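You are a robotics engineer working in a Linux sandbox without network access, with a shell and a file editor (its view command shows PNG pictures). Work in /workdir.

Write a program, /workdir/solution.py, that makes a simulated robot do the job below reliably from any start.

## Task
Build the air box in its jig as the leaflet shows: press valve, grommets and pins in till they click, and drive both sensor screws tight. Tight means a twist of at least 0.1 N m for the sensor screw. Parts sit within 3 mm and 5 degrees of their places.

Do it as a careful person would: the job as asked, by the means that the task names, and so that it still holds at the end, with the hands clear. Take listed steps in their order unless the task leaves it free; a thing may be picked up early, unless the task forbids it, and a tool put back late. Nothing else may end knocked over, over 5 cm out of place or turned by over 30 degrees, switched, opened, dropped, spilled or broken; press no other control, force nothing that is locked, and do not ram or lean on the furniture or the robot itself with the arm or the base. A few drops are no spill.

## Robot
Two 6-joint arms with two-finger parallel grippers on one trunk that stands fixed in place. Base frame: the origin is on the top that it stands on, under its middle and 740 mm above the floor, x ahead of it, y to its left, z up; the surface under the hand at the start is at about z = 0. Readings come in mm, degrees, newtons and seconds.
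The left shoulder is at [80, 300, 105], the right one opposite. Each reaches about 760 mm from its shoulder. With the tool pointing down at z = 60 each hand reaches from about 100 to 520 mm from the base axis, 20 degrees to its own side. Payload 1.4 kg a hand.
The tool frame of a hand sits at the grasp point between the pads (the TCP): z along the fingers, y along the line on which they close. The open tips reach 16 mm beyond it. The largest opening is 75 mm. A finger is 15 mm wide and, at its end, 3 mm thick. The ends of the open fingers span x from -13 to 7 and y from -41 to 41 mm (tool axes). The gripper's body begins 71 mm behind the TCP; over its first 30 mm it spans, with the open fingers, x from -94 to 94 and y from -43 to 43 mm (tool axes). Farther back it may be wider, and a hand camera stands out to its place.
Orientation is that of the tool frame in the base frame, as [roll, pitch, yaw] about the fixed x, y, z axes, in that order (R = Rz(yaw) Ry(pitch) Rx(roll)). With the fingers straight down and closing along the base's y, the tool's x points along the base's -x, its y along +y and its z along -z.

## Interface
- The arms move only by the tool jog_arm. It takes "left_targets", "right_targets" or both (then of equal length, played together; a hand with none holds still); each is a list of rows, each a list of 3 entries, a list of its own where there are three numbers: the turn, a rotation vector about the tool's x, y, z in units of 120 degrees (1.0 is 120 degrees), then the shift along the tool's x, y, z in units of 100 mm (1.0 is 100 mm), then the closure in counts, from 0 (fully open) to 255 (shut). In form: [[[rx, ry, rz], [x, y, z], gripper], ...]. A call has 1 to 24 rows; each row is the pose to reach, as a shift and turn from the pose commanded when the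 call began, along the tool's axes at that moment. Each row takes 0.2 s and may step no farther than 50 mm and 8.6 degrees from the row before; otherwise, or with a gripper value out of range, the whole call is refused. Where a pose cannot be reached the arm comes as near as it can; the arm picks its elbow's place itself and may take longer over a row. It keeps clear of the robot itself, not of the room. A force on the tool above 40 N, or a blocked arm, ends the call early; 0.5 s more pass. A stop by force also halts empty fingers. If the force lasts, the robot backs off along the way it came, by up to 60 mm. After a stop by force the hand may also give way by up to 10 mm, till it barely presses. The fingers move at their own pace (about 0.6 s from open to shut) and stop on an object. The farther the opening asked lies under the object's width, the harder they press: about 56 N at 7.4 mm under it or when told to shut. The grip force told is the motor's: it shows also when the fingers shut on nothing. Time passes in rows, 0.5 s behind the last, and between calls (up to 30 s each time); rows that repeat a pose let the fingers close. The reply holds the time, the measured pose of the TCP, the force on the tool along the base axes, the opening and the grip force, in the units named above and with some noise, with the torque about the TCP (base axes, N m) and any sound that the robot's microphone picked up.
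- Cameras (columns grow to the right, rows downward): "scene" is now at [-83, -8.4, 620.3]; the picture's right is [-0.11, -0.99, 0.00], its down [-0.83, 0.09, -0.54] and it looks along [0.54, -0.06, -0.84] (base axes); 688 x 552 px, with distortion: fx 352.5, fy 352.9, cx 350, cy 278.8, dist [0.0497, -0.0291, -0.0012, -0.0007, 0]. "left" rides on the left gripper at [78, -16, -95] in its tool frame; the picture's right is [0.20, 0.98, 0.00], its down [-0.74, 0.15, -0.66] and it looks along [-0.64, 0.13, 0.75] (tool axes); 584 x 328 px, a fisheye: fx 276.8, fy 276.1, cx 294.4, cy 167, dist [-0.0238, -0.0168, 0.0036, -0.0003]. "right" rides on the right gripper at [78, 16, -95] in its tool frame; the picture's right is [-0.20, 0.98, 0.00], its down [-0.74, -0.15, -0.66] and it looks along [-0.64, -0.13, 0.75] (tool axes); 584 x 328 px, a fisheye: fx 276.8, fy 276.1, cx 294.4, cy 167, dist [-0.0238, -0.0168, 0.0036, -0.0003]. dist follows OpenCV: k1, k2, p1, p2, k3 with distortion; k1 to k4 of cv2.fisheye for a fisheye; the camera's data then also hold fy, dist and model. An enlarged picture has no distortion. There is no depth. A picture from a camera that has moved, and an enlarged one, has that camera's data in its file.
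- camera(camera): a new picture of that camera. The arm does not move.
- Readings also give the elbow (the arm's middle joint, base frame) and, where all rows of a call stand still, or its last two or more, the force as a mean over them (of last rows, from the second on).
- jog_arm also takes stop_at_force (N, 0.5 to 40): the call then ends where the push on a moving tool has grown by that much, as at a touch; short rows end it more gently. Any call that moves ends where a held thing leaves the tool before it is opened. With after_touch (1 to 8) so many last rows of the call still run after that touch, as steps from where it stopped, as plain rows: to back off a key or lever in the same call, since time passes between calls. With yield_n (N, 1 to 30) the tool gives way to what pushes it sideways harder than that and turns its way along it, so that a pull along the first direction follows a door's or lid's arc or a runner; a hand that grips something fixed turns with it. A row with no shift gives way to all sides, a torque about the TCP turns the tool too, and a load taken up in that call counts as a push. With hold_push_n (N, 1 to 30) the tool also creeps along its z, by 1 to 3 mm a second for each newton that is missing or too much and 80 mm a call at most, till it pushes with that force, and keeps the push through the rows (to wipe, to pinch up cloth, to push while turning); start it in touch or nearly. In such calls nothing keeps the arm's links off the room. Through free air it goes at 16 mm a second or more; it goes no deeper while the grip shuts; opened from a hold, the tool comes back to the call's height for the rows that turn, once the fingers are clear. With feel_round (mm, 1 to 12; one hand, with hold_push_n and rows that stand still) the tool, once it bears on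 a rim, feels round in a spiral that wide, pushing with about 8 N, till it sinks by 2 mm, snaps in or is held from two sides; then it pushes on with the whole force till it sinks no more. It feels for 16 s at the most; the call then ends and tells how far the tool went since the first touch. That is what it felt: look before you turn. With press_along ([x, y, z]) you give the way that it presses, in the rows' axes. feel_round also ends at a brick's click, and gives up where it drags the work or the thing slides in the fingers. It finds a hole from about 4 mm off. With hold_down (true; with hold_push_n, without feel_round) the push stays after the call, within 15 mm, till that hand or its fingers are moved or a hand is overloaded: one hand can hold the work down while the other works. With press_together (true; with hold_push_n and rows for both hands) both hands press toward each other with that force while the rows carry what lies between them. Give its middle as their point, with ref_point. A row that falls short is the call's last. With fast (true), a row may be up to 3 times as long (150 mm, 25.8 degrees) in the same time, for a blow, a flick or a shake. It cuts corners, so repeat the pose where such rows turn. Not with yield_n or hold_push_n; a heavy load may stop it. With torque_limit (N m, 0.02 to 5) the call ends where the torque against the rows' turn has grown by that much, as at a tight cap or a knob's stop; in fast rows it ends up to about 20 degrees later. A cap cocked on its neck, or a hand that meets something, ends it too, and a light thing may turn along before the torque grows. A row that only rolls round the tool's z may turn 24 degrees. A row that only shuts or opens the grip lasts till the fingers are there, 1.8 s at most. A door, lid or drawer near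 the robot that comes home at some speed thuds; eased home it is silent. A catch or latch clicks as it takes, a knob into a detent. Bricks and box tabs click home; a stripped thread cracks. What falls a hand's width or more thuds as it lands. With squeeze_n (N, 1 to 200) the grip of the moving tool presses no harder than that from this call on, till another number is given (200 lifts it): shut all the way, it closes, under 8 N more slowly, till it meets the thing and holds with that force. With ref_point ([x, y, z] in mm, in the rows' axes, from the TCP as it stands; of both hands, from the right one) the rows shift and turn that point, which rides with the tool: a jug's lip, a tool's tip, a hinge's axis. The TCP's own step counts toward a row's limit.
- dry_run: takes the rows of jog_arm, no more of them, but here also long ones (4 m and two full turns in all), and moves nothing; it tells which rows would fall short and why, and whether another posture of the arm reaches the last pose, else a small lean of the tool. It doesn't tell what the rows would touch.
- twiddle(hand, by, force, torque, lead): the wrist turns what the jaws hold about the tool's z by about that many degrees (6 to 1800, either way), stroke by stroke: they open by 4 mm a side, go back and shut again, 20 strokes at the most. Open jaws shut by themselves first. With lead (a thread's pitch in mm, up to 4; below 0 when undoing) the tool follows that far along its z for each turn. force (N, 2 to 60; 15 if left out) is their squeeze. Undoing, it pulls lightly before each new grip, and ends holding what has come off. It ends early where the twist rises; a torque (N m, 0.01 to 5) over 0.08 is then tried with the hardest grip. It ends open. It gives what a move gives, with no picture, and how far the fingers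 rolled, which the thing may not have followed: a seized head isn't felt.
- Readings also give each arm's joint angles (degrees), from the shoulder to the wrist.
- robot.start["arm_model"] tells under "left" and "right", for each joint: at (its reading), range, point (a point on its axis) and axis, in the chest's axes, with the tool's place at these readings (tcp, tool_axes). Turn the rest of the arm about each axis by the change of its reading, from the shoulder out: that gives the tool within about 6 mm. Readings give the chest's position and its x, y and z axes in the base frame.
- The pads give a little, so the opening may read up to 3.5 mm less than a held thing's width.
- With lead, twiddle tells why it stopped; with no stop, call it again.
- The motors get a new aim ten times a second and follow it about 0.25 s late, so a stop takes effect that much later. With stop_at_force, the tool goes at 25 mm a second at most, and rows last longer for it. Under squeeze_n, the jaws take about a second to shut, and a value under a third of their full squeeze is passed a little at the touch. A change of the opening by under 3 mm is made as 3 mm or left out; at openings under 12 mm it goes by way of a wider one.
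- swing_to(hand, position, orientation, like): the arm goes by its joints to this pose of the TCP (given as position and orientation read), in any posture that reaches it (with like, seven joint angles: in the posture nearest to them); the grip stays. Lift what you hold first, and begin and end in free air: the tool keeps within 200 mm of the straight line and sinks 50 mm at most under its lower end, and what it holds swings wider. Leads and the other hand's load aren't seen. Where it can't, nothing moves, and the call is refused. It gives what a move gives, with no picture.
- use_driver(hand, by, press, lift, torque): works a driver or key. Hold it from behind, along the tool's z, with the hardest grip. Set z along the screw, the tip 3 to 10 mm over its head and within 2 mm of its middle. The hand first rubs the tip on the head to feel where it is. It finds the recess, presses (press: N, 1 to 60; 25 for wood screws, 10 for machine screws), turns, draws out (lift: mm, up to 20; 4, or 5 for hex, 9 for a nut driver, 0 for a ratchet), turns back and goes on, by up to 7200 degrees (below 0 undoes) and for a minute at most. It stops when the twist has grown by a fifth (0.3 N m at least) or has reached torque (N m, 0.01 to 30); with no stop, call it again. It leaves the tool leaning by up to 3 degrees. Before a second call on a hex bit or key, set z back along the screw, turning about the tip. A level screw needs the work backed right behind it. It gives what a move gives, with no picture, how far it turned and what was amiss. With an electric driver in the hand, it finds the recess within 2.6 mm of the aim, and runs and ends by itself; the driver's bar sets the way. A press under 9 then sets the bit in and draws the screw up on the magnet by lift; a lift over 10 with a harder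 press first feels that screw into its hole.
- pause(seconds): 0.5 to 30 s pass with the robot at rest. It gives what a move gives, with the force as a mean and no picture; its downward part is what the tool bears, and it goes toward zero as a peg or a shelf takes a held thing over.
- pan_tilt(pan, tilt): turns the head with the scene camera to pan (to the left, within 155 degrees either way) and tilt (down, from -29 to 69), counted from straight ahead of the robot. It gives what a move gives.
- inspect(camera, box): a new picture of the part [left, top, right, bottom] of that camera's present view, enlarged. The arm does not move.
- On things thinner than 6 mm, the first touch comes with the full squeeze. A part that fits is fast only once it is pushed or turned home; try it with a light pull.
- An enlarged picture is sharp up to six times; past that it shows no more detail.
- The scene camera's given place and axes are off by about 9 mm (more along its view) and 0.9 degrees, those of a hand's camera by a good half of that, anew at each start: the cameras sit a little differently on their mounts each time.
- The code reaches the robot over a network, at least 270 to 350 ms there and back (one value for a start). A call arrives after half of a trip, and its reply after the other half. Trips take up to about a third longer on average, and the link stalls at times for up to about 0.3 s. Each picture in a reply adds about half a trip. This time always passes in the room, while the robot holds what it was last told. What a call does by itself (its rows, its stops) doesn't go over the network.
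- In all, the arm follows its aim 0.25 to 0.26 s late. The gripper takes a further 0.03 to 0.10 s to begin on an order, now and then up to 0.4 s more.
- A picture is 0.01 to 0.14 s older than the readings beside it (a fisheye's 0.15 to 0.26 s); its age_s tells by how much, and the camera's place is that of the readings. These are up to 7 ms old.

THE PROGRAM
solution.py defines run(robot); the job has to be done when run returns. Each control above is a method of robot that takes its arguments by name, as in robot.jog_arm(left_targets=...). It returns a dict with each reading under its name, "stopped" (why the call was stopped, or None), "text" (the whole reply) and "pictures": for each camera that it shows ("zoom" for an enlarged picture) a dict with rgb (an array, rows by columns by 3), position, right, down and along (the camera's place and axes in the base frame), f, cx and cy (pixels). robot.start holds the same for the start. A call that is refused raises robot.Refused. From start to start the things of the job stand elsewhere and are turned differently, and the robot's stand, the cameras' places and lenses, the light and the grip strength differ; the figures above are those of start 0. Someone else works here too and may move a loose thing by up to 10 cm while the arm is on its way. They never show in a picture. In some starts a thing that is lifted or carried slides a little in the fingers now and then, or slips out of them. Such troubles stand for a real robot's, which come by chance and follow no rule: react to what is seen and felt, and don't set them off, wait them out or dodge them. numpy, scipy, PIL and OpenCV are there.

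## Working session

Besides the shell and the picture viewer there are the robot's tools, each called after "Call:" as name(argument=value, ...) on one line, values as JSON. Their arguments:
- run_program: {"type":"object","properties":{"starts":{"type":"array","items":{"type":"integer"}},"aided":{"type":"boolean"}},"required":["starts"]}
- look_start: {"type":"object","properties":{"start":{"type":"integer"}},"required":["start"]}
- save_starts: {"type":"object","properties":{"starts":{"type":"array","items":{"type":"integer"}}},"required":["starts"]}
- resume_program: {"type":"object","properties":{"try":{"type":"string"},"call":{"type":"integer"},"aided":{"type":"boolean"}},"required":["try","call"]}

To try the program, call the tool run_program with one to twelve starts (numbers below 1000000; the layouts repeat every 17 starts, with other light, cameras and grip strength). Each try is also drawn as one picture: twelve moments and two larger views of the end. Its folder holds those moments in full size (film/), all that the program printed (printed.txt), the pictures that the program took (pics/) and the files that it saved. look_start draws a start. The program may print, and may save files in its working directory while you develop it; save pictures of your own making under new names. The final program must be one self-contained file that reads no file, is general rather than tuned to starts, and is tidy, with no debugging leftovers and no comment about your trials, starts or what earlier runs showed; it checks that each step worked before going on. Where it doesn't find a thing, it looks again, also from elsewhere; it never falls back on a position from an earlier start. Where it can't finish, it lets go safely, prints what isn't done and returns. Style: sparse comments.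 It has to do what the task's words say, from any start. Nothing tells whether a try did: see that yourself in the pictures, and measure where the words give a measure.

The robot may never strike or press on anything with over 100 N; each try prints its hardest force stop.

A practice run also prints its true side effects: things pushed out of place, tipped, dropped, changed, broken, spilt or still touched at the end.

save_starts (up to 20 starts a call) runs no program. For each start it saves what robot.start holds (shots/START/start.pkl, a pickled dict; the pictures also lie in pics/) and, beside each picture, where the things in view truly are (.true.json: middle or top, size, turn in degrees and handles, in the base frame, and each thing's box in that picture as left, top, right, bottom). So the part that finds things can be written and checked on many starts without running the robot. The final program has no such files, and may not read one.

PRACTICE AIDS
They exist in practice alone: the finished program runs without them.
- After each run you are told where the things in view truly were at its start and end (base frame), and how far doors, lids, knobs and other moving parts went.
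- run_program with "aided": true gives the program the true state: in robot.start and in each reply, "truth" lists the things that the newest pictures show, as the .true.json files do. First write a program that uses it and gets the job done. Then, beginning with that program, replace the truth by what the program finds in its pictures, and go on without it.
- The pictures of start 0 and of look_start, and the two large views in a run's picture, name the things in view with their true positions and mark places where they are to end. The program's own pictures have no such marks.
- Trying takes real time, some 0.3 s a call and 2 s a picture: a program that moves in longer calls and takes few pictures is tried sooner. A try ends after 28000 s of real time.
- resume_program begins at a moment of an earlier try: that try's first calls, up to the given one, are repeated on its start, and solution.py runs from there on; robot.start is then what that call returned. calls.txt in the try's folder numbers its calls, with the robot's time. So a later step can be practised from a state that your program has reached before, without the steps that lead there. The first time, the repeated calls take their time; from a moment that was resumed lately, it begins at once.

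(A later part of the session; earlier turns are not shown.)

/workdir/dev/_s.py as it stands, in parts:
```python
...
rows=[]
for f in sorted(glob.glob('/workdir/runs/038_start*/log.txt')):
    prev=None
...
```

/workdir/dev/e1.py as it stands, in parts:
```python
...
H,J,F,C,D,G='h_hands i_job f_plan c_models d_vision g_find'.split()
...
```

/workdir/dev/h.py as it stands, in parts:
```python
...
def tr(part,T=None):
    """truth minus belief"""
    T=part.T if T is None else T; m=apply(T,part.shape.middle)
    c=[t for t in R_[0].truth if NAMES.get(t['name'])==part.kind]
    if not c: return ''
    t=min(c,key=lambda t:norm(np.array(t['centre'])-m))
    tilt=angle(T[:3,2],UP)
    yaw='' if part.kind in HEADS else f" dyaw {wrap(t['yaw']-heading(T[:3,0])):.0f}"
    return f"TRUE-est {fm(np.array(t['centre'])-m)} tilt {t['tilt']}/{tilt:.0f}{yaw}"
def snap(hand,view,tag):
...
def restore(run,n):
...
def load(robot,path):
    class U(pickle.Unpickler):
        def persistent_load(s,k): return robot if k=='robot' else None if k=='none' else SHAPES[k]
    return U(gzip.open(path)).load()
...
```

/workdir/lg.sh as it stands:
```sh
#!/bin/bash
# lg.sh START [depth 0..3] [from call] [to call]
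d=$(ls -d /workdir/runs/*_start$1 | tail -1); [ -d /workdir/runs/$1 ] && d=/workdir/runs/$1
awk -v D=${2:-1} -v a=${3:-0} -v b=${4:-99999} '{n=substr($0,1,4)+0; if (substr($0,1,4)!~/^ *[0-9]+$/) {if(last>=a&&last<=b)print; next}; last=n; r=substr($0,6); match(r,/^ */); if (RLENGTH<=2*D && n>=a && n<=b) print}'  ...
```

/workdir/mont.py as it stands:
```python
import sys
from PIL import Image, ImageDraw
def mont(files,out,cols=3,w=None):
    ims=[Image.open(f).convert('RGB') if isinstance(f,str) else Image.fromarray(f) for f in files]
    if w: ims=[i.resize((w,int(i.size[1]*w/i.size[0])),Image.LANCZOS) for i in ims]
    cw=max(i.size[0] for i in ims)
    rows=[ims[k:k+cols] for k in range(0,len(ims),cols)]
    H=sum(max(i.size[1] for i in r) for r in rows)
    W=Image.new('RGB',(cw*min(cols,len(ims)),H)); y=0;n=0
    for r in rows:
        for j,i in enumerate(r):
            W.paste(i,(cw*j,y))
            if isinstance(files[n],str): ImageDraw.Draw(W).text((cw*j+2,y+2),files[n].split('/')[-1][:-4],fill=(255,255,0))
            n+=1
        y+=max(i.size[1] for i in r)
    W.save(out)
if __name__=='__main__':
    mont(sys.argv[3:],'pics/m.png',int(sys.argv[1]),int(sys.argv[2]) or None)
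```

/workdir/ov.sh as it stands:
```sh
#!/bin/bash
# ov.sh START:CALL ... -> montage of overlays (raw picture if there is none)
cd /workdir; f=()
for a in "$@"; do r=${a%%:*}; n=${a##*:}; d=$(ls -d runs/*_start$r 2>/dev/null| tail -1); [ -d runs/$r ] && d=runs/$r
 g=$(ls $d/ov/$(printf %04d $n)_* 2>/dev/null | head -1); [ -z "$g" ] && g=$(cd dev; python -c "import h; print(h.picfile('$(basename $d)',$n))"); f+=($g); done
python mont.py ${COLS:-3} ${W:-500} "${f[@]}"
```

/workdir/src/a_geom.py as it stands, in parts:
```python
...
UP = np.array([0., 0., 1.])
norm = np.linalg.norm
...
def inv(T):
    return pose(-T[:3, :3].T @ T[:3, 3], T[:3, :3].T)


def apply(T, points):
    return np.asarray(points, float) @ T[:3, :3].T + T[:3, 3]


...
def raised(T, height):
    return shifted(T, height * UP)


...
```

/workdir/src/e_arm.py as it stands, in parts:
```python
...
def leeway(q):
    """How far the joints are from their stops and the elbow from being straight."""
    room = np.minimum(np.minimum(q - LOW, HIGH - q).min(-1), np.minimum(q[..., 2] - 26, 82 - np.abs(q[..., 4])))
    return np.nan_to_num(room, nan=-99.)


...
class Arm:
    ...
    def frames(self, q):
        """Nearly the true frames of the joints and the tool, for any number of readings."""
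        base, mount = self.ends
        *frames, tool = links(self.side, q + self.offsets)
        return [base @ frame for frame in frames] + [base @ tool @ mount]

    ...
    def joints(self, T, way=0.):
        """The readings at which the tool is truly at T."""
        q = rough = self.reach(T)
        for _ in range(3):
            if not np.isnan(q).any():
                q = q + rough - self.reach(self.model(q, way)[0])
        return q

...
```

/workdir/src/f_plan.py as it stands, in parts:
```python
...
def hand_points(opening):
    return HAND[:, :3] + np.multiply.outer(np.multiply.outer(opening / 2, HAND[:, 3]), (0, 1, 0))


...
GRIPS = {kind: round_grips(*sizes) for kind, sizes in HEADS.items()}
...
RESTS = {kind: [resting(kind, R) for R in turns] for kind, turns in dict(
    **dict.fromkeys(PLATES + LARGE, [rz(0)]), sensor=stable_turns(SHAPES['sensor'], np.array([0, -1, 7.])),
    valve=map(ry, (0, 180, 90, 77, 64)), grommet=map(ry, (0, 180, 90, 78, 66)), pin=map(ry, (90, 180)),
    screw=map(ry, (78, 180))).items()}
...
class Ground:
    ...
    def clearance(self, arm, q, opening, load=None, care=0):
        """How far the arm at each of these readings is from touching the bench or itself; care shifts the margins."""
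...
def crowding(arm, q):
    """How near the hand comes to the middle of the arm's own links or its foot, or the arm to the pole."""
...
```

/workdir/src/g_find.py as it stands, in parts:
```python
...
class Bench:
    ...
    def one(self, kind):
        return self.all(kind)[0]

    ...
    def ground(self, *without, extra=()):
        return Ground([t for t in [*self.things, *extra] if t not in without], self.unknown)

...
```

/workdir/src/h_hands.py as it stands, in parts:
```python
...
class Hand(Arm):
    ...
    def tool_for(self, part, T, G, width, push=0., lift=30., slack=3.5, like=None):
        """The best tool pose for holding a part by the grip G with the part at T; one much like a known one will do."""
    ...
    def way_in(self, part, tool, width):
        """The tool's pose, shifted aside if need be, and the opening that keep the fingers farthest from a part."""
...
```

```bash
cd /workdir; ./ov.sh 214:459 214:462 214:471; ls pics | head -3; sed -n 1,45p src/c_models.py; sed -n '/^def pin/,/^def /p' src/c_models.py | head -30
```

```text
all0.png
all1.png
all2.png
# ---------------------------------------------------------------- the parts

PLATES, LARGE = ('jig', 'rack', 'stand'), ('housing', 'filter', 'cover')
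SMALL = ('sensor', 'grommet', 'valve', 'pin', 'screw')
COUNTS = dict(housing=1, filter=1, cover=1, sensor=1, grommet=3, valve=1, pin=4, screw=2)
EARS = [(-124, 0), (124, 38), (124, -38)]
LUGS = list(itertools.product((-60, 60), (-80, 80)))
BOSS = (-40, -14.6)
SCREW_HOLES = [(-53, 0), (-5, 0)]
SOCKET = (-32, 0)
RACK_HOLES = {'grommet': [(-90, 26), (-28, 26), (34, 26)], 'valve': [(90, 26)],
              'pin': [(x, -30) for x in (-75, -25, 25, 75)]}
STAND_HOLES = {'sensor': [(-55, 30)], 'screw': [(-70, -32), (-25, -32)]}
TOPS = dict(housing=(0, 0, 4.4), filter=(0, 0, 57), cover=(-6, 0, 65), sensor=(0, 0, 23.7), grommet=(0, 0, 11.5),
            valve=(0, 0, 11), pin=(0, 0, 13), screw=(0, 0, 4.1))
FLANGE = 69.3

# The leaflet's steps: where a part ends on its host, how deep it goes in, how high it may stay once it has found its
# way, from how far aside it does, from how high it comes, and the push in N.
Seat = namedtuple('Seat', 'kind host at depth stop mouth lift push')
SEATS = [Seat('housing', 'jig', (0, 0, 12), 16, 5, 4, 30, 0),
         Seat('valve', 'housing', (*BOSS, 12), 7.2, 6.3, 1.6, 20, 30),
         *[Seat('grommet', 'housing', (*ear, 55), 11, 7.5, 1.7, 23, 30) for ear in EARS],
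         Seat('filter', 'housing', (0, 0, 25.5), 30, 22, 2.3, 52, 0),
         Seat('cover', 'housing', (0, 0, 63), 7, 3.8, 2.2, 24, 0),
         *[Seat('pin', 'cover', (*lug, 13), 16, 12, 2.1, 26, 30) for lug in LUGS],
         Seat('sensor', 'cover', (*SOCKET, 65), 23.7, 4, 1.5, 32, 0),
         *[Seat('screw', 'cover', (*hole, 75.4), 7.9, 1, 1.4, 16, 0) for hole in SCREW_HOLES]]
BORES = {'grommet': 10.3, 'valve': 7.3, 'pin': 4.3, 'sensor': 7.3, 'screw': 2.7}


def plate(x, y, top, inset, bolt, holes=()):
    s = Shape(2)
    s.box(-x, x, -y, y, 0, top)
    for a, b in itertools.product((-1, 1), repeat=2):
        for radius in (bolt, bolt / 2):
            s.ring((a * (x - inset), b * (y - inset), top), radius)
    for kind in holes:
        for hole in holes[kind]:
            s.ring((*hole, top), BORES[kind])
    return s


def jig_shape():
    s = plate(148.6, 88.6, 12, 8.6, 4)
```

View /workdir/pics/m.png

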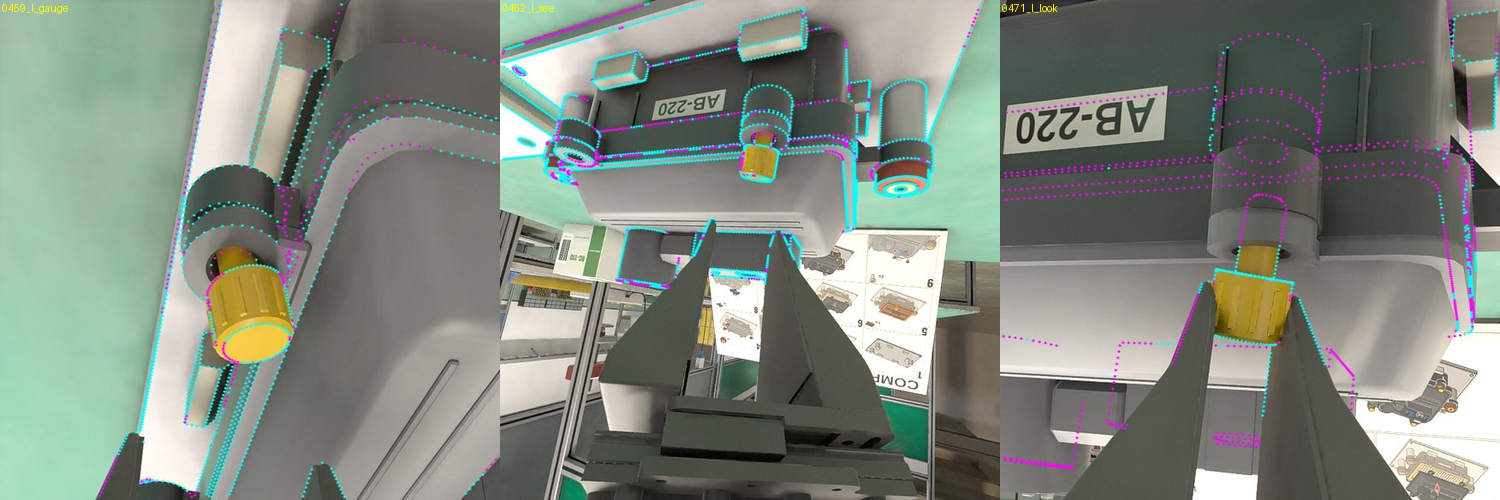

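```bash
cd /workdir; for d in runs/03[4-9]_* runs/041_*; do grep -H -E "gauge (pin|valve|grommet)|push_down|press .* False " $d/log.txt 2>/dev/null | sed -E 's|runs/||; s|/log.txt||; s/  +/ /g; s/TRUE-est/T-e/' | cut -c1-150; done | grep -E "^(038|041)" | head -70
```

```text
038_start173: 403 gauge pin True [0.2 0.4 5.6 -1.2 -0.0 0.0] sup 0.93 T-e [-1.3 1.2 0.1] tilt 0/1
038_start173: 403 push_down left pin 28 5.57
038_start174: 253 gauge grommet True [0.1 -0.2 1.1 -0.1 0.1 0.0] sup 0.99 T-e [-0.3 0.3 1.1] tilt 0/0
038_start174: 253 push_down right grommet 28 1.09
038_start178: 530 gauge pin True [-0.3 -0.4 1.9 0.0 -1.6 -0.0] sup 0.80 T-e [-0.4 -0.1 0.5] tilt 1/1
038_start178: 530 push_down left pin 28 1.91
038_start179: 517 gauge pin True [-0.7 -0.1 2.6 0.6 -0.8 0.0] sup 0.75 T-e [-0.1 0.7 -0.6] tilt 1/1
038_start179: 517 push_down right pin 28 2.60
038_start181: 734 gauge pin True [0.1 0.0 3.9 -1.8 -0.3 -0.0] sup 0.96 T-e [0.2 -0.0 -1.3] tilt 1/2
038_start181: 734 push_down right pin 28 3.89
038_start183: 455 gauge pin True [-0.3 0.0 3.4 0.3 -0.5 0.0] sup 0.78 T-e [-1.0 -0.3 -0.0] tilt 1/0
038_start183: 455 push_down right pin 28 3.41
038_start183: 543 gauge pin True [-0.1 0.4 3.3 -0.2 -0.7 -0.0] sup 0.96 T-e [-1.7 0.6 0.2] tilt 0/1
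038_start183: 543 push_down left pin 28 3.29
041_start204: 449 gauge pin True [-0.1 1.5 4.1 -1.7 3.7 -0.1] sup 0.80 T-e [0.2 -1.2 -0.8] tilt 1/4
041_start204: 449 push_down left pin 28 4.13
041_start205: 455 gauge pin True [-0.1 0.4 2.4 -1.2 0.3 -0.0] sup 0.96 T-e [-0.0 -0.2 0.2] tilt 0/1
041_start205: 455 push_down left pin 28 2.44
041_start205: 509 gauge pin True [-0.2 0.1 2.7 -0.1 -0.8 -0.0] sup 0.92 T-e [0.3 0.3 -0.9] tilt 0/1
041_start205: 509 push_down right pin 28 2.69
041_start206: 417 gauge pin True [-0.1 -0.5 6.0 -1.2 0.8 -0.0] sup 0.82 T-e [-0.4 -0.0 -0.9] tilt 3/1
041_start206: 417 push_down right pin 28 6.05
041_start206: 436 gauge pin True [-0.1 -0.1 9.2 -0.9 -0.6 -0.0] sup 0.70 T-e [1.3 1.3 -5.0] tilt 17/1
041_start206: 436 push_down right pin 36 9.20
041_start206: 445 press 36 False [-2.5 -17.0 -11.8] [-2.5 0.6 0.3] 
041_start206: 451 gauge pin True [2.3 1.7 4.5 -9.4 2.1 -0.2] sup 0.85 T-e [-1.0 -0.3 -0.3] tilt 16/10
041_start206: 455 gauge pin True [-0.3 -0.1 9.1 -1.1 -0.0 -0.0] sup 0.74 T-e [1.4 1.4 -5.0] tilt 16/1
041_start206: 455 push_down right pin 44 9.13
041_start207: 418 gauge pin True [-2.9 3.6 9.0 -8.8 -6.8 -0.1] sup 0.76 T-e [3.1 -2.6 -5.5] tilt 1/11
041_start207: 422 gauge pin True [-0.2 0.3 4.4 -0.5 -0.2 0.0] sup 0.90 T-e [0.5 0.4 -0.8] tilt 1/0
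041_start207: 422 push_down left pin 28 4.42
041_start208: 326 gauge grommet True [0.5 0.1 1.2 -0.0 0.2 -0.0] sup 1.00 T-e [-0.2 -0.1 0.5] tilt 0/0
041_start208: 326 push_down right grommet 28 1.17
041_start208: 701 gauge pin True [0.5 -0.5 3.0 0.7 0.9 -0.0] sup 0.92 T-e [0.1 0.5 0.0] tilt 1/1
041_start208: 701 push_down right pin 28 3.04
041_start214: 449 press 30 False [-6.7 -2.4 -12.0] [1.0 2.7 -2.0] T-e [7.1 0.9 15.7] tilt 18/3
041_start214: 455 gauge pin True [2.3 -1.4 4.0 8.3 14.9 -0.1] sup 0.96 T-e [-0.9 -0.2 0.6] tilt 18/17
041_start214: 459 gauge pin True [2.8 -1.8 3.5 8.3 14.6 -0.1] sup 0.88 T-e [-1.4 0.1 1.0] tilt 18/17
041_start214: 529 press 30 False [-9.3 11.1 -18.1] [1.9 1.2 -0.9] T-e [0.6 0.2 1.3] tilt 2/2
041_start214: 535 gauge pin False [-4.6 8.4 -18.7 2.6 0.2 59.1] sup 0.04 T-e [1.6 26.2 -47.7] tilt 90/2
041_start214: 539 gauge pin False [-4.6 8.4 -18.7 2.6 0.2 59.1] sup 0.01 T-e [1.6 26.2 -47.7] tilt 90/2
041_start214: 590 gauge pin False [0.0 0.0 0.0 0.0 0.0 0.0] sup 0.00 T-e [-3.0 34.6 -66.4] tilt 90/0
041_start214: 594 gauge pin False [0.0 0.0 0.0 0.0 0.0 0.0] sup 0.11 T-e [-3.0 34.6 -66.4] tilt 90/0
041_start214: 640 gauge pin False [0.0 0.0 0.0 0.0 0.0 0.0] sup 0.00 T-e [-119.0 63.6 -78.4] tilt 90/0
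041_start214: 644 gauge pin False [0.0 0.0 0.0 0.0 0.0 0.0] sup 0.12 T-e [-119.0 63.6 -78.4] tilt 90/0
041_start214: 703 gauge pin False [0.0 0.0 0.0 0.0 0.0 0.0] sup 0.05 T-e [-119.0 63.6 -78.4] tilt 90/0
041_start214: 707 gauge pin False [0.0 0.0 0.0 0.0 0.0 0.0] sup 0.02 T-e [-119.0 63.6 -78.4] tilt 90/0
041_start214: 748 gauge pin False [0.0 0.0 0.0 0.0 0.0 0.0] sup 0.03 T-e [-119.0 63.6 -78.4] tilt 90/0
041_start214: 752 gauge pin False [0.0 0.0 0.0 0.0 0.0 0.0] sup 0.02 T-e [-119.0 63.6 -78.4] tilt 90/0
041_start214: 805 gauge pin False [0.0 0.0 0.0 0.0 0.0 0.0] sup 0.00 T-e [-119.0 63.6 -78.4] tilt 90/0
041_start214: 809 gauge pin False [0.0 0.0 0.0 0.0 0.0 0.0] sup 0.11 T-e [-119.0 63.6 -78.4] tilt 90/0
041_start216: 431 gauge pin True [-0.3 0.3 4.1 -0.6 1.6 -0.0] sup 0.89 T-e [0.3 -0.3 0.3] tilt 3/2
041_start216: 431 push_down right pin 28 4.13
041_start217: 492 gauge pin True [-0.6 -0.3 3.7 -0.4 -0.5 -0.0] sup 0.97 T-e [-0.3 -1.2 -0.7] tilt 1/1
041_start217: 492 push_down left pin 28 3.73
041_start218: 689 gauge pin True [-0.5 0.4 3.6 0.0 -0.4 -0.0] sup 0.94 T-e [0.7 -0.9 -0.6] tilt 0/0
041_start218: 689 push_down right pin 28 3.56
041_start220: 630 gauge pin True [-0.3 0.2 1.5 -0.4 -0.9 -0.0] sup 0.92 T-e [-0.8 0.8 -0.3] tilt 1/1
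041_start220: 630 push_down right pin 28 1.50
```

```bash
cd /workdir; CW=175 ./lg.sh 216 3 640 720 | grep -v -E "plan" | head -40; cat src/f_plan.py | sed -n 1,140p
```

```text
 640 STEP 12 fit the sensor robot 1355s real 1893s cpu 192s mem 331
 640 pick right sensor k 11 at [140.5 -459.0 23.7] tilt 0
 645 locate r [0.0 0.0 0.0 0.0 0.0 0.0]
 645 see sensor [0.5 0.5 -0.0 -0.1 -0.4 -0.4] sup 0.80 T-e [-1.0 0.6 0.2] tilt 0/0 dyaw 1
 645 way_in lean 7 aside 0.00 spare 12.00
 648 settle 2.11
 651 settle 11.10
 653 settle 10.63
 654 shut 0.00
 656 pick -> the sensor is not where it was w 12.00
 656 !! Setback: the sensor is not where it was
 656 at persist fit fetch pick
 656 recover
 672 survey MISSING sensor
 672 recover
 688 survey MISSING sensor
 688 sweep right 2311 ['sensor']
 692 locate r [0.0 0.0 0.0 0.0 0.0 0.0]
 699 locate r [0.0 0.0 0.0 0.0 0.0 0.0]
 705 locate r [0.5 0.3 -1.1 0.1 0.0 0.0] sta0.92
 709 locate r [-0.7 -0.0 0.9 0.0 0.0 0.0] jig0.61 rac0.94 hou0.78
 712 locate r [-0.1 -0.7 -0.8 -0.1 -0.0 -0.0] jig0.96 rac0.84 hou0.78 cov0.77
 715 locate r [-0.7 -0.3 0.5 -0.1 -0.1 0.3] jig0.77 rac0.86 sta0.93 hou0.66 cov0.76
 719 locate r [-0.7 -0.0 -0.1 -0.0 0.1 -0.0] jig0.73 sta0.99
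 720 !! Setback: no way to move the sensor
 720 at persist fit fetch
 720 recover


# ---------------------------------------------------------------- grips

TIP = np.array([[6.5, 0, 15.5], [-4, 0, 15.5], [-7.5, 0, 12]])
PAD = np.array([1., 0, 8])
PAD_RIM = np.linspace([(6.6, 0, 9), *TIP], [*TIP, (-29, 0, -12.3)], 60).reshape(-1, 3)
# Round parts as radius and height of the head, and radius and length of the shank.
HEADS = {'valve': (11, 11, 7, 7.2), 'grommet': (14.5, 10.8, 10, 11), 'pin': (8, 13, 4, 16), 'screw': (5.4, 4.1, 2.9, 14)}
NARROW = 5
ROUND_SCREW, STROKE_STEP = 2 * HEADS['screw'][0] + NARROW, 4


def hand_outline():
    """Points on the shut hand and wrist as x, y, z, the finger that carries them and their class of margin."""
    points = []
    for z in np.r_[15.5, 12:-13:-4, -20:-61:-8]:
        back, front, thick = (np.interp(-z, -FINGER[:, 0], FINGER[:, k]) for k in (1, 2, 3))
        points += [(x, side * y, z, side, 1 + (z < -15)) for x in np.linspace(back, front, 2 + (z > 15) + 2 * (z < -15))
                   for y in (0, thick) for side in (-1, 1)]
    points += [(x, y, z, 0, 3) for x in np.linspace(-94, 12, 6) for y in np.linspace(-43, 43, 5) for z in (-66, -95)]
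    points += [(x, y, z, 0, 3) for x, z in ((35, -85), (55, -85), (78, -90), (95, -88), (106, -108), (95, -128))
               for y in (-34, -11, 11, 34)]
    points += [(30 * math.cos(t) - 44, 30 * math.sin(t), z, 0, 3) for t in np.arange(8) * math.pi / 4
               for z in (-115, -140, -165)]
    return np.array(points)


HAND = hand_outline()


def hand_points(opening):
    return HAND[:, :3] + np.multiply.outer(np.multiply.outer(opening / 2, HAND[:, 3]), (0, 1, 0))


def opening_for(kind, width):
    return np.minimum(width + (16 if kind in LARGE else 10 if kind == 'screw' else 12), OPEN)


class Grips:
    """Tool poses in a part's frame with their widths and costs, and the turns that leave the part the same."""

    def __init__(self, grips, turns=(0,), clear_of=None, gap=1.):
        if clear_of:
            grips = [g for g in grips if clear_of.distance(apply(g[0], hand_points(g[1] + 8))).min() > gap]
        self.poses, self.widths, self.costs = map(np.array, zip(*grips))
        self.angles, self.turns = turns, np.array([pose(R=rz(a)) for a in turns])


def reaching(R, centre, beyond):
    """A tool pose with its pads at a point on a lying part's axis and its tips no farther than beyond past the axis."""
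    tool = centre - R @ PAD
    side = np.sign(R[0, 2])
    tool[0] -= side * max(0, (side * (tool + TIP @ R.T)[:, 0]).max() - beyond)
    return pose(tool, R)


def round_grips(radius, height, shank, length):
    """Grips across a round head from all angles, and some across the shank or end to end that only serve to carry."""
    grips, flat = [], height < 5
    beyond = radius - min(2, .15 * radius)
    ways = [(lean, beyond, 0.) for lean in range(-175, 181, 5)] + [(lean, 2.8, 1.5) for lean in range(30, 60, 5) if flat]
    for lean, past, cost in ways:
        T = reaching(ry(180 + lean), np.array([0, 0, height / 2]), past)
        tips = apply(T, TIP)[:, 2]
        T[2, 3] += max(0, (-4 if flat else 2) - tips.min()) * (abs(lean) < 70)
        T[2, 3] -= max(0, tips.max() - height + 2) * (abs(lean) > 110)
        grips.append((T, 2 * radius, cost))
    past = shank if flat else beyond
    for flip in (0, 180):
        endwise = reaching(ry(90) @ rz(90 + flip), np.array([0, 0, (height - length) / 2]), past - 1)
        grips += [(endwise @ pose((-x, 0, 0)), height + length, 5 + x) for x in (0, 3.5)]
        if length > 12:
            grips += [(reaching(ry(90 + lean) @ rz(flip), np.array([0, 0, -.62 * length]), past - .7), 2 * shank, 6.)
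                      for lean in (-30, -15, 0, 15)]
    return Grips(grips, np.arange(0, 360, 7.5 if flat else 15))


def side_grips(centre, width, turn, floor, most, cost=0., depths=(0,)):
    """Grips that close level across a place, leaning by up to most either way, with the tips above floor."""
    grips = []
    for flip, depth, lean in itertools.product((0, 180), depths, np.arange(-most, most + 1, 7.5)):
        R = rz(turn + flip) @ ry(180 + lean)
        tool = centre - R @ (PAD - depth * UP)
        tool[2] += max(0, floor - (tool + TIP @ R.T)[:, 2].min())
        grips.append((pose(tool, R), width, cost - .1 * depth))
    return grips


def touching(lean):
    """The shut fingers with their lowest corner on the origin."""
    R = ry(180 + lean)
    tool = -R @ (np.interp(lean, (-10, 10), TIP[:2, 0]), 0, TIP[0, 2])
    return pose(tool - (tool + TIP @ R.T)[:, 2].min() * UP, R)


GRIPS = {kind: round_grips(*sizes) for kind, sizes in HEADS.items()}
GRIPS['housing'] = Grips(
    [g for a in (-1, 1) for g in side_grips(np.array([0, 65.8 * a, 60]), 3.6, 0, 57, 37.5)
     + side_grips(np.array([96.5 * a, 0, 60]), 3.2, 90, 57, 37.5, 3)] + side_grips(np.array([0, 83, 26]), 38, 90, 10, 7.5, 4),
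    clear_of=SHAPES['housing'])
GRIPS['filter'] = Grips(side_grips(np.array([0, 0, 46]), 12, 0, 41, 52.5)
                        + side_grips(np.array([0, 0, 46]), 50, 90, 41, 52.5, 1), (0, 180), SHAPES['filter'])
GRIPS['cover'] = Grips(side_grips(np.array([-6, 0, 50]), 36, 0, 42, 60) + [
    g for turn in (90, 45, 135, 0) for g in side_grips(np.array([54, 0, 65]), 44, turn, 59, 52.5, 1.5 if turn == 90 else 4)],
    clear_of=SHAPES['cover'], gap=2.8)
GRIPS['sensor'] = Grips(side_grips(np.array([0, 0, 14]), 23.2, 90, 7, 90, 0, (0, -5))
                        + side_grips(np.array([0, -6.2, 14]), 34.5, 0, 7, 90, 1, (0, -5)))
TOUCHES = Grips([(touching(lean), 0, 0.) for lean in range(-50, 51, 10)], np.arange(0, 360, 15))


def resting(kind, R):
    """A part turned by R, standing on a level plane with its middle over the origin."""
    shape = SHAPES[kind]
    return pose(np.r_[-(R @ shape.middle)[:2], -(shape.corners @ R[2]).min()], R)


def stable_turns(shape, centre):
    faces = np.unique(ConvexHull(shape.corners).equations.round(3), axis=0)
    feet = centre - faces[:, :3] * (faces @ np.r_[centre, 1])[:, None]
    downs = faces[(feet @ faces[:, :3].T + faces[:, 3]).max(1) < .2, :3]
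    return [turn_onto(down + [1e-6, 0, 0], -UP) for down in downs]


RESTS = {kind: [resting(kind, R) for R in turns] for kind, turns in dict(
    **dict.fromkeys(PLATES + LARGE, [rz(0)]), sensor=stable_turns(SHAPES['sensor'], np.array([0, -1, 7.])),
    valve=map(ry, (0, 180, 90, 77, 64)), grommet=map(ry, (0, 180, 90, 78, 66)), pin=map(ry, (90, 180)),
    screw=map(ry, (78, 180))).items()}

# ---------------------------------------------------------------- room to move

MARGINS, GAPS = (0, 1, 4, 10, 25), np.array([0, 0, 2, 5, 40])
RISE = pose(UP) - pose()
CORNER, CELLS = np.array([-400, -1100]), np.array([1400, 2200])


def relief(thing):
    """The heights of a thing on the grid of cells, as its first cell and a patch."""
    corners = apply(thing.T, thing.shape.corners)
    first = np.floor(corners[:, :2].min(0)).astype(int) - 1
```

```bash
cd /workdir; python3 - <<'E'
import pickle,glob
for f in sorted(glob.glob('runs/041_start216/st/*.pkl')):
    n=int(f[-8:-4])
    if n>600:
        d=pickle.load(open(f,'rb'))
        print(n,[(t['centre'],t['yaw'],t['tilt']) for t in d['truth'] if 'plug' in t['name']],d['arm']['q'].round(0))
E
sed -n 643,658p runs/041_start216/calls.txt | cut -c1-200; ./ov.sh 216:645; sed -n 140,345p src/f_plan.py
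```

```text
607 [([140.0, -458.0, 24.0], 85.0, 0)] [-76.  18. 100.  57.  -2.  13.]
611 [([140.0, -458.0, 24.0], 85.0, 0)] [-103.   13.  120.   50.   32.   74.]
619 [([140.0, -458.0, 24.0], 85.0, 0)] [-103.   14.  119.   51.   33.   73.]
620 [([140.0, -458.0, 24.0], 85.0, 0)] [-103.   14.  119.   51.   33.   73.]
625 [([140.0, -458.0, 24.0], 85.0, 0)] [-13.  10.  99.  64.  54. -87.]
626 [([140.0, -458.0, 24.0], 85.0, 0)] [-13.  10.  99.  64.  54. -87.]
628 [([140.0, -458.0, 24.0], 85.0, 0)] [-13.  10. 101.  62.  54. -86.]
629 [([140.0, -458.0, 24.0], 85.0, 0)] [-13.  10. 101.  62.  54. -86.]
645 [([140.0, -458.0, 24.0], 85.0, 0)] [-76. -25. 133.  70.  -8. 109.]
692 [([126.0, -527.0, 24.0], -75.0, 180)] [-100.   30.   78.   72.   20.  -21.]
693 [([126.0, -527.0, 24.0], -75.0, 180)] [-100.   30.   78.   72.   20.  -21.]
694 [([126.0, -527.0, 24.0], -75.0, 180)] [-100.   30.   78.   72.   20.  -21.]
695 [([126.0, -527.0, 24.0], -75.0, 180)] [-100.   30.   78.   72.   20.  -21.]
696 [([126.0, -527.0, 24.0], -75.0, 180)] [-100.   30.   78.   72.   20.  -21.]
699 [([126.0, -527.0, 24.0], -75.0, 180)] [-88.  -4. 107.  81. -28. -83.]
700 [([126.0, -527.0, 24.0], -75.0, 180)] [-88.  -4. 107.  81. -28. -83.]
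701 [([126.0, -527.0, 24.0], -75.0, 180)] [-88.  -4. 107.  81. -28. -83.]
702 [([126.0, -527.0, 24.0], -75.0, 180)] [-88.  -4. 107.  81. -28. -83.]
705 [([126.0, -527.0, 24.0], -75.0, 180)] [-18.  -8. 110.  71. -19. -72.]
709 [([126.0, -527.0, 24.0], -75.0, 180)] [52. 17. 90. 50. 17. 33.]
712 [([126.0, -527.0, 24.0], -75.0, 180)] [ 2. 17. 83. 56. 32. 84.]
715 [([126.0, -527.0, 24.0], -75.0, 180)] [ 55.  -1. 101.  75.  -3.  64.]
719 [([126.0, -527.0, 24.0], -75.0, 180)] [-92.  -3. 123.  79.  13.  85.]
720 [([126.0, -527.0, 24.0], -75.0, 180)] [-92.  -3. 123.  79.  13.  85.]
643 1366.7 s jog_arm
644 1371.5 s jog_arm
645 1371.9 s inspect
646 1374.3 s jog_arm
647 1376.0 s jog_arm
648 1377.6 s jog_arm
649 1379.6 s jog_arm
650 1381.2 s jog_arm
651 1382.8 s jog_arm
652 1384.5 s jog_arm
653 1386.1 s jog_arm
654 1387.6 s jog_arm
655 1389.3 s jog_arm
656 1391.5 s jog_arm
657 1391.9 s dry_run
658 1397.1 s jog_arm
    first = np.floor(corners[:, :2].min(0)).astype(int) - 1
    patch = np.zeros(np.ceil(corners[:, :2].max(0)).astype(int) + 2 - first, np.float32)
    for planes, ball in zip(thing.shape.planes, thing.shape.balls):
        normals = planes[:, :3] @ thing.T[:3, :3].T
        ends, rise = planes[:, 3] + normals @ thing.T[:3, 3] + .3, np.where(np.abs(normals[:, 2]) < 1e-5, 1e-5, normals[:, 2])
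        centre = apply(thing.T, ball[:3])[:2] - first
        (x0, y0), (x1, y1) = np.maximum(centre - ball[3] - 1, 0).astype(int), np.minimum(centre + ball[3] + 2, patch.shape).astype(int)
        x, y = np.ogrid[x0 + first[0]:x1 + first[0], y0 + first[1]:y1 + first[1]]
        z = ((ends - normals[:, 0] * x[..., None]) - normals[:, 1] * y[..., None]) / rise
        top, bottom = z[..., rise > 0].min(-1), z[..., rise < 0].max(-1)
        patch[x0:x1, y0:y1] = np.maximum(patch[x0:x1, y0:y1], np.where(top >= bottom, top - .3, 0))
    return first - CORNER, patch


class Ground:
    """How high things stand on the bench, widened by each of the margins."""

    def __init__(self, things, unknown):
        heights = unknown.copy()
        for thing in things:
            if thing.relief is None or norm(between(thing.relief[0], thing.T)) > .3:
                thing.relief = thing.T, *relief(thing)
            _, (x, y), patch = thing.relief
            if min(x, y) >= 0 and np.all(np.add((x, y), patch.shape) <= CELLS):
                area = heights[x:x + patch.shape[0], y:y + patch.shape[1]]
                np.maximum(area, patch, out=area)
        heights = np.int16(10 * heights + .5)
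        self.tenths = np.array([cv2.dilate(heights, np.ones((2 * m + 1,) * 2)) for m in MARGINS])

    def height(self, points, margin=1):
        x, y = np.moveaxis(np.clip(np.round(points[..., :2]).astype(int) - CORNER, 0, CELLS - 1), -1, 0)
        return self.tenths[margin, x, y] / 10

    def clearance(self, arm, q, opening, load=None, care=0):
        """How far the arm at each of these readings is from touching the bench or itself; care shifts the margins."""
        frames = arm.frames(q)
        tool = frames[-1]
        hand = hand_points(np.broadcast_to(opening, len(q)))
        classes = HAND[:, 4].astype(int)
        if load is not None:
            hand = np.concatenate([hand, np.broadcast_to(load, (len(q), *load.shape))], 1)
            classes = np.r_[classes, np.ones(len(load), int)]
        points = hand @ tool[:, :3, :3].transpose(0, 2, 1) + tool[:, None, :3, 3]
        gaps = points[..., 2] - self.height(points, np.minimum(classes + care, 4)) - GAPS[classes]
        elbow, wrist, knuckle = (frame[:, None, :3, 3] for frame in frames[2:5])
        motor = knuckle - np.array([[35], [68]]) * frames[3][:, None, :3, 0]
        limbs = np.concatenate([elbow, (elbow + wrist) / 2, wrist, knuckle, motor], 1)
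        out = np.minimum(gaps.min(1), (limbs[..., 2] - self.height(limbs, 4) - GAPS[4]).min(1))
        return np.minimum(out, crowding(arm, q) - 50)


def crowding(arm, q):
    """How near the hand comes to the middle of the arm's own links or its foot, or the arm to the pole."""
    frames = arm.frames(q)
    points = HAND[HAND[:, 2] > -130, :3][::3] @ frames[-1][:, :3, :3].transpose(0, 2, 1) + frames[-1][:, None, :3, 3]
    foot, shoulder, elbow, wrist = (frame[:, None, :3, 3] for frame in frames[:4])
    limbs = np.concatenate([*np.linspace(shoulder, elbow, 4), *np.linspace(elbow, wrist, 7)], 1)
    out = np.minimum(norm(points[..., :2], axis=-1).min(1) + 12, norm(limbs[..., :2], axis=-1).min(1) - 35)
    for a, b in ((foot * (1, 1, 0), foot), (shoulder, elbow), (elbow, wrist)):
        t = np.clip(np.sum((points - a) * (b - a), -1) / np.sum((b - a) ** 2, -1), 0, 1)
        out = np.minimum(out, norm(points - a - t[..., None] * (b - a), axis=-1).min(1))
    for posture in arm.refused:
        out[norm((q - posture) * (1, 1, 1, .7, .7, .4), axis=1) < 7] = 0
    return out


def climb(arm, q, heights):
    """Postures above q, leaning outward and drawn in as far as the wrist needs."""
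    T, (out, axis) = arm.frames(q)[-1], rz(q[0]).T[:2]
    changes = sorted(itertools.product(range(0, 70, 2), (0, 15, 30, 60, 90)), key=lambda c: c[0] + c[1])
    poses = np.array([pose(T[:3, 3] - pull * out, rot(-lean * axis) @ T[:3, :3]) for lean, pull in changes])
    postures = [q]
    for height in heights:
        options = arm.reach(poses + height * RISE)
        options = options[leeway(options) > min(5, leeway(q) - .1)]
        postures.append(options[0] if len(options) else postures[-1])
    return postures


def resample(corners, step):
    """Joint angles along a chain of postures, about a step of the hand apart, and the way gone at each."""
    corners = np.array(corners)
    way = np.r_[0, np.cumsum(1e-6 + norm(np.diff(corners, axis=0) * (7, 7, 6, 5, 5, 4.5), axis=1))]
    at = step(way[-1]) if callable(step) else np.linspace(0, way[-1], int(way[-1] / step) + 2)
    return np.array([np.interp(at, way, c) for c in corners.T]).T, at


def route(arm, start, goal, ground, opening, load):
    """A chain of postures that stays well clear of everything once it has left its ends, or as clear as can be; or None."""
    heights = (15, 30, 50, 75, 105, 140, 180, 230)
    up, down = climb(arm, start, heights), climb(arm, goal, heights)
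    ends = min(ground.clearance(arm, np.array([start, goal]), opening, load).min(), 0) - .5

    def chains():
        yield [up[:a + 1] + down[b::-1] for a in range(len(up)) for b in range(len(down))]
        middle = np.array([-5, 85, 65, 0, 0.])
        vias = [[np.r_[start[0], middle], np.r_[goal[0], middle]]]
        vias += [[q] for q in np.where(arm.chance.random((60, 6)) < .5, up[4], down[4]) + arm.chance.normal(0, 12, (60, 6))
                 if leeway(q) > 5 and ground.clearance(arm, q[None], opening, load, 3) > 30]
        yield [up[:a + 1] + via + down[b::-1] for via in vias[:25] for a, b in ((1, 1), (3, 3), (5, 5), (8, 8), (1, 5), (5, 1))]

    fallbacks = [(0., None)]
    for options in chains():
        for chain in sorted(options, key=lambda c: resample(c, 1e3)[1][-1]):
            path, _ = resample(chain, 14)
            tips = arm.frames(path)[-1][:, :3, 3]
            aside = np.minimum(*(norm((tips - end) * (1, 1, .05), axis=1) for end in tips[[0, -1]]))
            spare = ground.clearance(arm, path, opening, load) - ends
            wide = np.where(aside < 40, 99, ground.clearance(arm, path, opening, load, 3))
            if np.all(spare >= np.minimum(.4 * aside, 15)) and np.all(wide > np.minimum(30, .3 * aside)):
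                return chain
            if np.all(spare >= np.minimum(.1 * aside, 4)):
                fallbacks.append((np.min(spare / (np.minimum(aside, 60) + 1)), chain))
    return max(fallbacks, key=lambda f: f[0])[1]


def grip_costs(arm, kind, T, ground, push=0., lift=30., grips=None, slack=0.):
    """What each grip, in each of the part's turns, costs with the part at T; inf where it can't be had."""
    grips = grips or GRIPS[kind]
    tools = T @ grips.turns[None] @ grips.poses[:, None]
    costs = np.full(tools.shape[:2], np.inf)
    k, s = np.nonzero((tools[..., 2, 2] < -.1) & (np.abs(tools[..., 2, 1]) < .45))
    tools = tools[k, s]
    q = arm.reach(tools)
    room = np.minimum(leeway(q), leeway(arm.reach(tools + lift * RISE)) + 2)
    if push:
        room = np.minimum(room, leeway(q + wind_up(arm.frames(q), -push * UP, tools[:, :3, 3])) + 2)
    keep = room > 3
    if keep.any():
        k, s, q, room, tools = (x[keep] for x in (k, s, q, room, tools))
        gap, tight = ground.clearance(arm, q, opening_for(kind, grips.widths[k])), np.zeros(len(q))
        for spare in (NARROW, 1):
            short = gap < -slack
            if short.any():
                gap[short] = ground.clearance(arm, q[short], grips.widths[k[short]] + spare, care=-1)
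                tight += short * (1 + (spare < NARROW))
        if arm.held:
            gap = np.minimum(gap, ground.clearance(arm, q, grips.widths[k] + 1, care=-1) + 1)
        lean = np.arccos(np.clip(-tools[:, 2, 2], -1, 1)) / DEG
        sight = np.linspace(PAD, arm.eye[:3, 3], 14)[2:] @ tools[:, :3, :3].transpose(0, 2, 1) + tools[:, None, :3, 3]
        blind = np.any(ground.height(sight, 0) > sight[..., 2] + 8, 1)
        if kind in LARGE:
            blind = blind + np.maximum(.6 - unit(sight[:, -1] - sight[:, 0])[:, 2], 0)
        costs[k, s] = np.where(gap < -slack, np.inf, grips.costs[k] / 2 + (lean / 35) ** 2 + 40 * tools[:, 2, 1] ** 2
                               + 8 / room + .5 / (.3 + np.maximum(gap, 0)) - 2 * np.minimum(gap, 0)
                               + 3 * tight + 5 * blind + np.maximum(110 - crowding(arm, q), 0) / 8
                               + np.maximum(48 - q[:, 2], 0) / 5 + (kind == 'screw') * np.maximum(lean - 62, 0))
    return costs


def cheapest_way(arms, kind, start, goals, stops, ground, ready, slack):
    """The legs (arm, grip, where to) that bring a part to one of its goals, by way of stops if need be.

    A goal is (cost, pose, push, lift); a stop is (pose at which it is let go, pose in which it comes to rest).
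    The arm that is ready is preferred; slack is how far the first grip may cut into the margins.
    """
    def costs(T, *how, **options):
        return np.concatenate([grip_costs(arm, kind, T, ground, *how, **options).min(1) + arm.handicap[kind]
                               + (arm is not ready) for arm in arms])

    leave, enter = [costs(start, slack=slack)], [np.inf]
    finish = np.array([goal[0] + costs(*goal[1:]) for goal in goals])
    best = [(0., [])]
    for extra in ([], stops):
        for release, rest in extra:
            enter.append(costs(release))
            leave.append(costs(rest) if np.isfinite(enter[-1]).any() else enter[-1])
            best.append((np.inf, []))
        for _ in range(3 * bool(extra)):
            reached = np.array([total + c for (total, _), c in zip(best, leave)])
            for n in range(1, len(best)):
                i, k = np.unravel_index(np.argmin(reached + enter[n]), reached.shape)
                if reached[i, k] + enter[n][k] + 6 < best[n][0]:
                    best[n] = reached[i, k] + enter[n][k] + 6, best[i][1] + [(k, extra[n - 1][0])]
        totals = np.array([total + c for (total, _), c in zip(best, leave)])[:, None] + finish
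        i, g, k = np.unravel_index(np.argmin(totals), totals.shape)
        if totals[i, g, k] < 12 or extra is stops:
            break
    if not np.isfinite(totals[i, g, k]):
        return None
    count = len(GRIPS[kind].poses)
    return totals[i, g, k], [(arms[k // count], k % count, T) for k, T in best[i][1] + [(k, goals[g][1])]]


def free_spots(ground, mat, radius, arms, keep_off, most):
    """Bare places on the mat where the arms work well, spread out, the roomiest first."""
    step = 4
    heights = ground.tenths[2, ::step, ::step] / 10
    room, tall = (step * cv2.distanceTransform(np.uint8(free), cv2.DIST_L2, 5) for free in (mat & (heights < 1), heights < 30))
    cells = np.argwhere(room > radius + 14)
    spots, room, tall = cells * step + CORNER, room[tuple(cells.T)], tall[tuple(cells.T)]
    reach = np.array([norm(spots - (60, 300 * arm.side), axis=1) for arm in arms])
    merit = (np.minimum(room - radius, 50) + .5 * np.minimum(tall, 120) + .6 * np.minimum(norm(spots - keep_off, axis=1), 230)
             - np.maximum(190 - norm(spots, axis=1), 0) - np.maximum(110 - spots[:, 0], 0))
    chosen = []
    for zone in itertools.islice(itertools.cycle([reach.max(0)] + list(reach)), most):
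        value = merit - np.maximum(np.abs(zone - 290) - 50, 0)
        if len(value) and value.max() > 0:
            chosen.append(spots[value.argmax()])
            merit = merit - 300 * np.maximum(1 - norm(spots - chosen[-1], axis=1) * math.sqrt(most) / 240, 0)
    return chosen


def stops_for(kind, spots):
    """Where a part may be set down on its way, as (pose when let go, pose at rest)."""
    yaws = range(0, 360, 45)
```

View /workdir/pics/m.png

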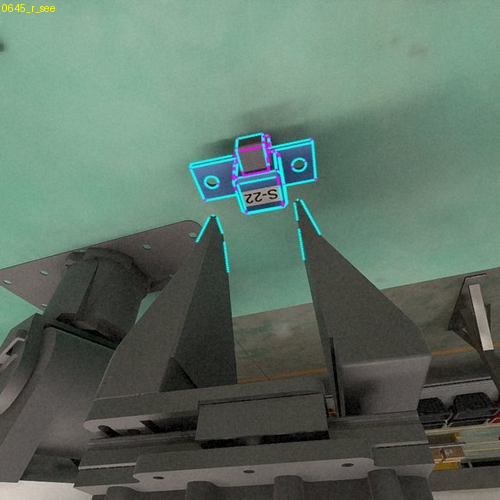

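```bash
cd /workdir/dev; sed -n 345,356p ../src/f_plan.py; sed -n '/^def sensor_shape/,/^def /p' ../src/c_models.py; sed -n '/^def base_shape/,/^def /p' ../src/c_models.py; grep -n "'base'" ../src/c_models.py; cat > _t.py <<'E'
from h import *
h,v=restore('041_start216',645)
part=h.bench.one('sensor'); print(part.T)
G,w=GRIPS['sensor'].poses[11],GRIPS['sensor'].widths[11]
tool=h.tool_for(part,part.T,G,w,slack=3.5); tool,op=h.way_in(part,tool,w)
print('grip in part',inv(part.T)@tool,w,op)
for up in (30,14,7,0):
    q=h.joints(raised(tool,up)); print(up,q,'crowd',crowding(h,q[None]),'clear',h.bench.ground(part).clearance(h,q[None],op),leeway(q))
P=apply(tool,hand_points(op)); print('nearest to base axis',sorted(norm(P[:,:2]-(60,-300),axis=1).round())[:3],P[np.argmin(norm(P[:,:2]-(60,-300),axis=1))])
print([F[:3,3] for F in h.frames(q)])
print(h.drag)
print([ (r[:3,:3]@UP).round(2).tolist() for r in RESTS['sensor']])
E
python3 _t.py
```

```text
    yaws = range(0, 360, 45)
    if kind in ('valve', 'grommet'):
        poses = [(ry(0), ry(0))] + [(rz(yaw) @ ry(tilt), rz(yaw) @ ry(90)) for yaw in yaws for tilt in (90, 102)]
    elif kind in HEADS:
        poses = [(rz(yaw) @ RESTS[kind][0][:3, :3],) * 2 for yaw in yaws]
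    else:
        poses = [(rz(yaw) @ R,) * 2 for yaw in yaws for R in [rx(0), rx(-90)][:1 + (kind == 'sensor')]]
    return [tuple(shifted(resting(kind, R), (*spot, 0)) for R in pair) for spot in spots for pair in poses]


def widest_stroke(arm, foot, ground, care):
    """The cost and the tool's poses of the best clockwise turn of the fingers round a screw that stands at foot.
def sensor_shape():
    s = Shape(.8)
    s.box(-29, 35, -11, 11, 0, 3.4)
    for x, y in SCREW_HOLES:
        s.ring((x - SOCKET[0], y, 3.4), 3.6)
    shoulder, top = outline(-11.6, 11.6, -11, 11, 21.7, 2, 1), outline(-9.6, 9.6, -9, 9, 23.7, .1, 1)
    s.prism(shoulder - [0, 0, 17.3], shoulder)
    s.solid(shoulder, top)
    s.loop(top[::2])
    s.box(-6.1, 6.1, -23.5, -11, 9, 20.6)
    s.box(-6.9, 6.9, -6, 6, -23.7, 0)
    return s


def turned(profile, rings=None, bore=0):
def base_shape():
    s = Shape(2)
    for radius, low, high in ((40, 0, 60), (52, 60, 140)):
        s.block(-radius, radius, -radius, radius, low, high, .58 * radius)
    for a in (-1, 1):
        s.edge((35.5 * a, -90, 2), (35.5 * a, -35, 2))
        for y in (-90, -50):
            s.ring((20 * a, y, 2), 2.7)
    s.edge((-25, -100, 2), (25, -100, 2))
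    return s


SHAPES = {name: shape.done() for name, shape in dict(
    jig=jig_shape(), rack=plate(115, 55, 18, 7, 3, RACK_HOLES), stand=stand_shape(), pole=pole_shape(), base=base_shape(),
    housing=housing_shape(), filter=filter_shape(), cover=cover_shape(), sensor=sensor_shape(),
    valve=turned([(5.8, -7.2), (7, -6), (7, 0), (11, 0), (11, 9.6), (9.5, 11)], (0, 2, 3, 4, 5)),
    grommet=turned([(8.6, -11), (10, -9.6), (10, 0), (14.5, 0), (14.5, 10), (9, 10), (9, 11.5)], (0, 3, 4, 6), 3.1),
    pin=turned([(2.6, -16), (4, -14.6), (4, 0), (8, 0), (8, 11.8), (6.8, 13)], (0, 2, 3, 5)),
    screw=turned([(1.9, -14), (2.9, -13), (2.9, 0), (5.4, 0), (5.4, 3), (4.3, 4.1)], (0, 2, 3, 5))).items()}

# ---------------------------------------------------------------- the hand

# Sections of a finger as (z, back, front, thickness), from its tip up.
FINGER = np.array([[15.5, -4, 6.5, 2.8], [12, -7.5, 6.6, 3.3], [-12.3, -29, 7, 7.3], [-39, -55, 10, 16],
                   [-60, -94, 12, 25]])


def fingers_shape(width):
[[   0.09   -1.      0.    134.03]
 [   1.      0.09   -0.   -461.44]
 [   0.      0.      1.     23.74]
 [   0.      0.      0.      1.  ]]
grip in part [[-0.   -1.    0.    0.  ]
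 [-0.99 -0.    0.13 -0.05]
 [-0.13  0.   -0.99 23.22]
 [ 0.    0.    0.    1.  ]] 23.2 35.2
30 [-76.65 -24.21 132.57  69.35  -8.34 107.85] crowd [104.41] clear [54.41] 10.149919399770539
14 [-76.69 -23.76 135.97  65.49  -8.34 107.8 ] crowd [98.19] clear [44.38] 10.195137426715945
7 [-76.71 -23.47 137.41  63.75  -8.34 107.79] crowd [95.9] clear [37.38] 10.21492712418629
0 [-76.73 -23.12 138.83  61.98  -8.34 107.77] crowd [94.08] clear [30.38] 10.234720962404452
nearest to base axis [np.float64(111.0), np.float64(112.0), np.float64(112.0)] [  53.82 -411.12  124.79]
[array([  77.7 , -301.94,  100.85]), array([  82.15, -321.44,  100.9 ]), array([  57.37, -221.5 ,  343.99]), array([ 112.67, -461.92,  291.4 ]), array([ 112.53, -458.68,  217.47]), array([ 112.53, -458.68,  217.47]), array([ 134.09, -461.09,   46.68])]
[[0.   0.4 ]
 [0.   1.  ]
 [0.   0.8 ]
 [0.   0.7 ]
 [0.   0.55]
 [0.   0.5 ]]
[[-0.73, 0.0, 0.68], [-0.72, 0.0, -0.69], [-0.71, 0.0, -0.71], [-0.6, 0.5, -0.63], [-0.57, 0.57, -0.6], [-0.56, 0.57, -0.6], [-0.48, -0.88, 0.0], [-0.29, -0.85, 0.45], [0.0, -0.88, 0.47], [0.0, 0.0, 1.0], [0.0, 0.0, -1.0], [0.0, 1.0, 0.0], [0.51, 0.51, -0.69], [0.62, 0.0, -0.78], [0.65, 0.0, 0.76]]
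```

```bash
cd /workdir; for d in runs/038_* runs/041_*; do awk -v d=$d '/ pick (left|right)/{p=$3" "$4" "$6" "$8" "$9" "$10} /settle/{s=$3} / shut /{ if (s>3.2 || $3<2) print d,$1,p,"settle",s,"shut",$3}' $d/log.txt; done | sed 's|runs/||' | cut -c1-120; echo; cat runs/038_*/log.txt runs/041_*/log.txt | grep -c " shut "
```

```text
038_start175 417 left cover 27 [527.6 -119.2 39.1] settle 4.04 shut 43.20
038_start179 323 right grommet 33 [476.5 -117.4 11.2] settle 4.45 shut 27.90
038_start181 635 left pin 78 [234.7 285.6 8.0] settle 13.12 shut 0.00
038_start181 869 right screw 22 [422.3 -254.8 4.5] settle 4.28 shut 0.00
038_start183 652 right screw 19 [419.4 -321.8 4.6] settle 3.89 shut 9.30
038_start185 243 left screw 22 [174.7 -249.6 4.4] settle 3.93 shut 0.00
038_start186 250 left valve 25 [344.4 373.4 11.0] settle 3.63 shut 19.90
038_start186 517 left pin 23 [154.8 110.5 8.0] settle 4.37 shut 14.90
038_start186 611 right pin 24 [438.7 -70.3 8.0] settle 4.11 shut 14.90
038_start186 784 right screw 22 [344.8 -196.1 145.8] settle 0.45 shut 0.00
041_start204 493 left pin 24 [231.5 467.7 8.1] settle 4.01 shut 14.40
041_start205 286 right grommet 27 [160.8 245.0 11.3] settle 3.79 shut 27.60
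041_start205 627 left screw 45 [208.0 -161.1 4.6] settle 1.34 shut 0.00
041_start206 520 left pin 23 [154.9 111.7 8.0] settle 5.36 shut 14.40
041_start206 667 left pin 24 [266.7 426.3 8.1] settle 3.49 shut 14.40
041_start207 624 left screw 25 [204.1 162.4 4.4] settle 3.40 shut 9.40
041_start208 798 right screw 53 [199.9 -394.8 4.3] settle 4.19 shut 9.60
041_start214 428 left pin 25 [223.7 344.6 8.0] settle 3.47 shut 14.50
041_start216 553 left pin 24 [265.6 428.0 8.1] settle 3.46 shut 14.70
041_start216 654 right sensor 11 [140.5 -459.0 23.7] settle 10.63 shut 0.00
041_start217 243 left valve 25 [138.6 552.8 11.1] settle 5.92 shut 19.50
041_start217 580 left pin 23 [121.3 123.9 8.0] settle 4.18 shut 14.40
041_start220 280 left valve 25 [293.5 344.4 11.0] settle 3.85 shut 19.70
041_start220 494 right pin 25 [160.5 -520.2 8.1] settle 5.60 shut 14.40
041_start220 569 left pin 12 [300.3 -31.1 8.0] settle 5.64 shut 14.40
041_start220 653 right pin 24 [439.0 -70.3 8.0] settle 3.90 shut 14.40

479
```

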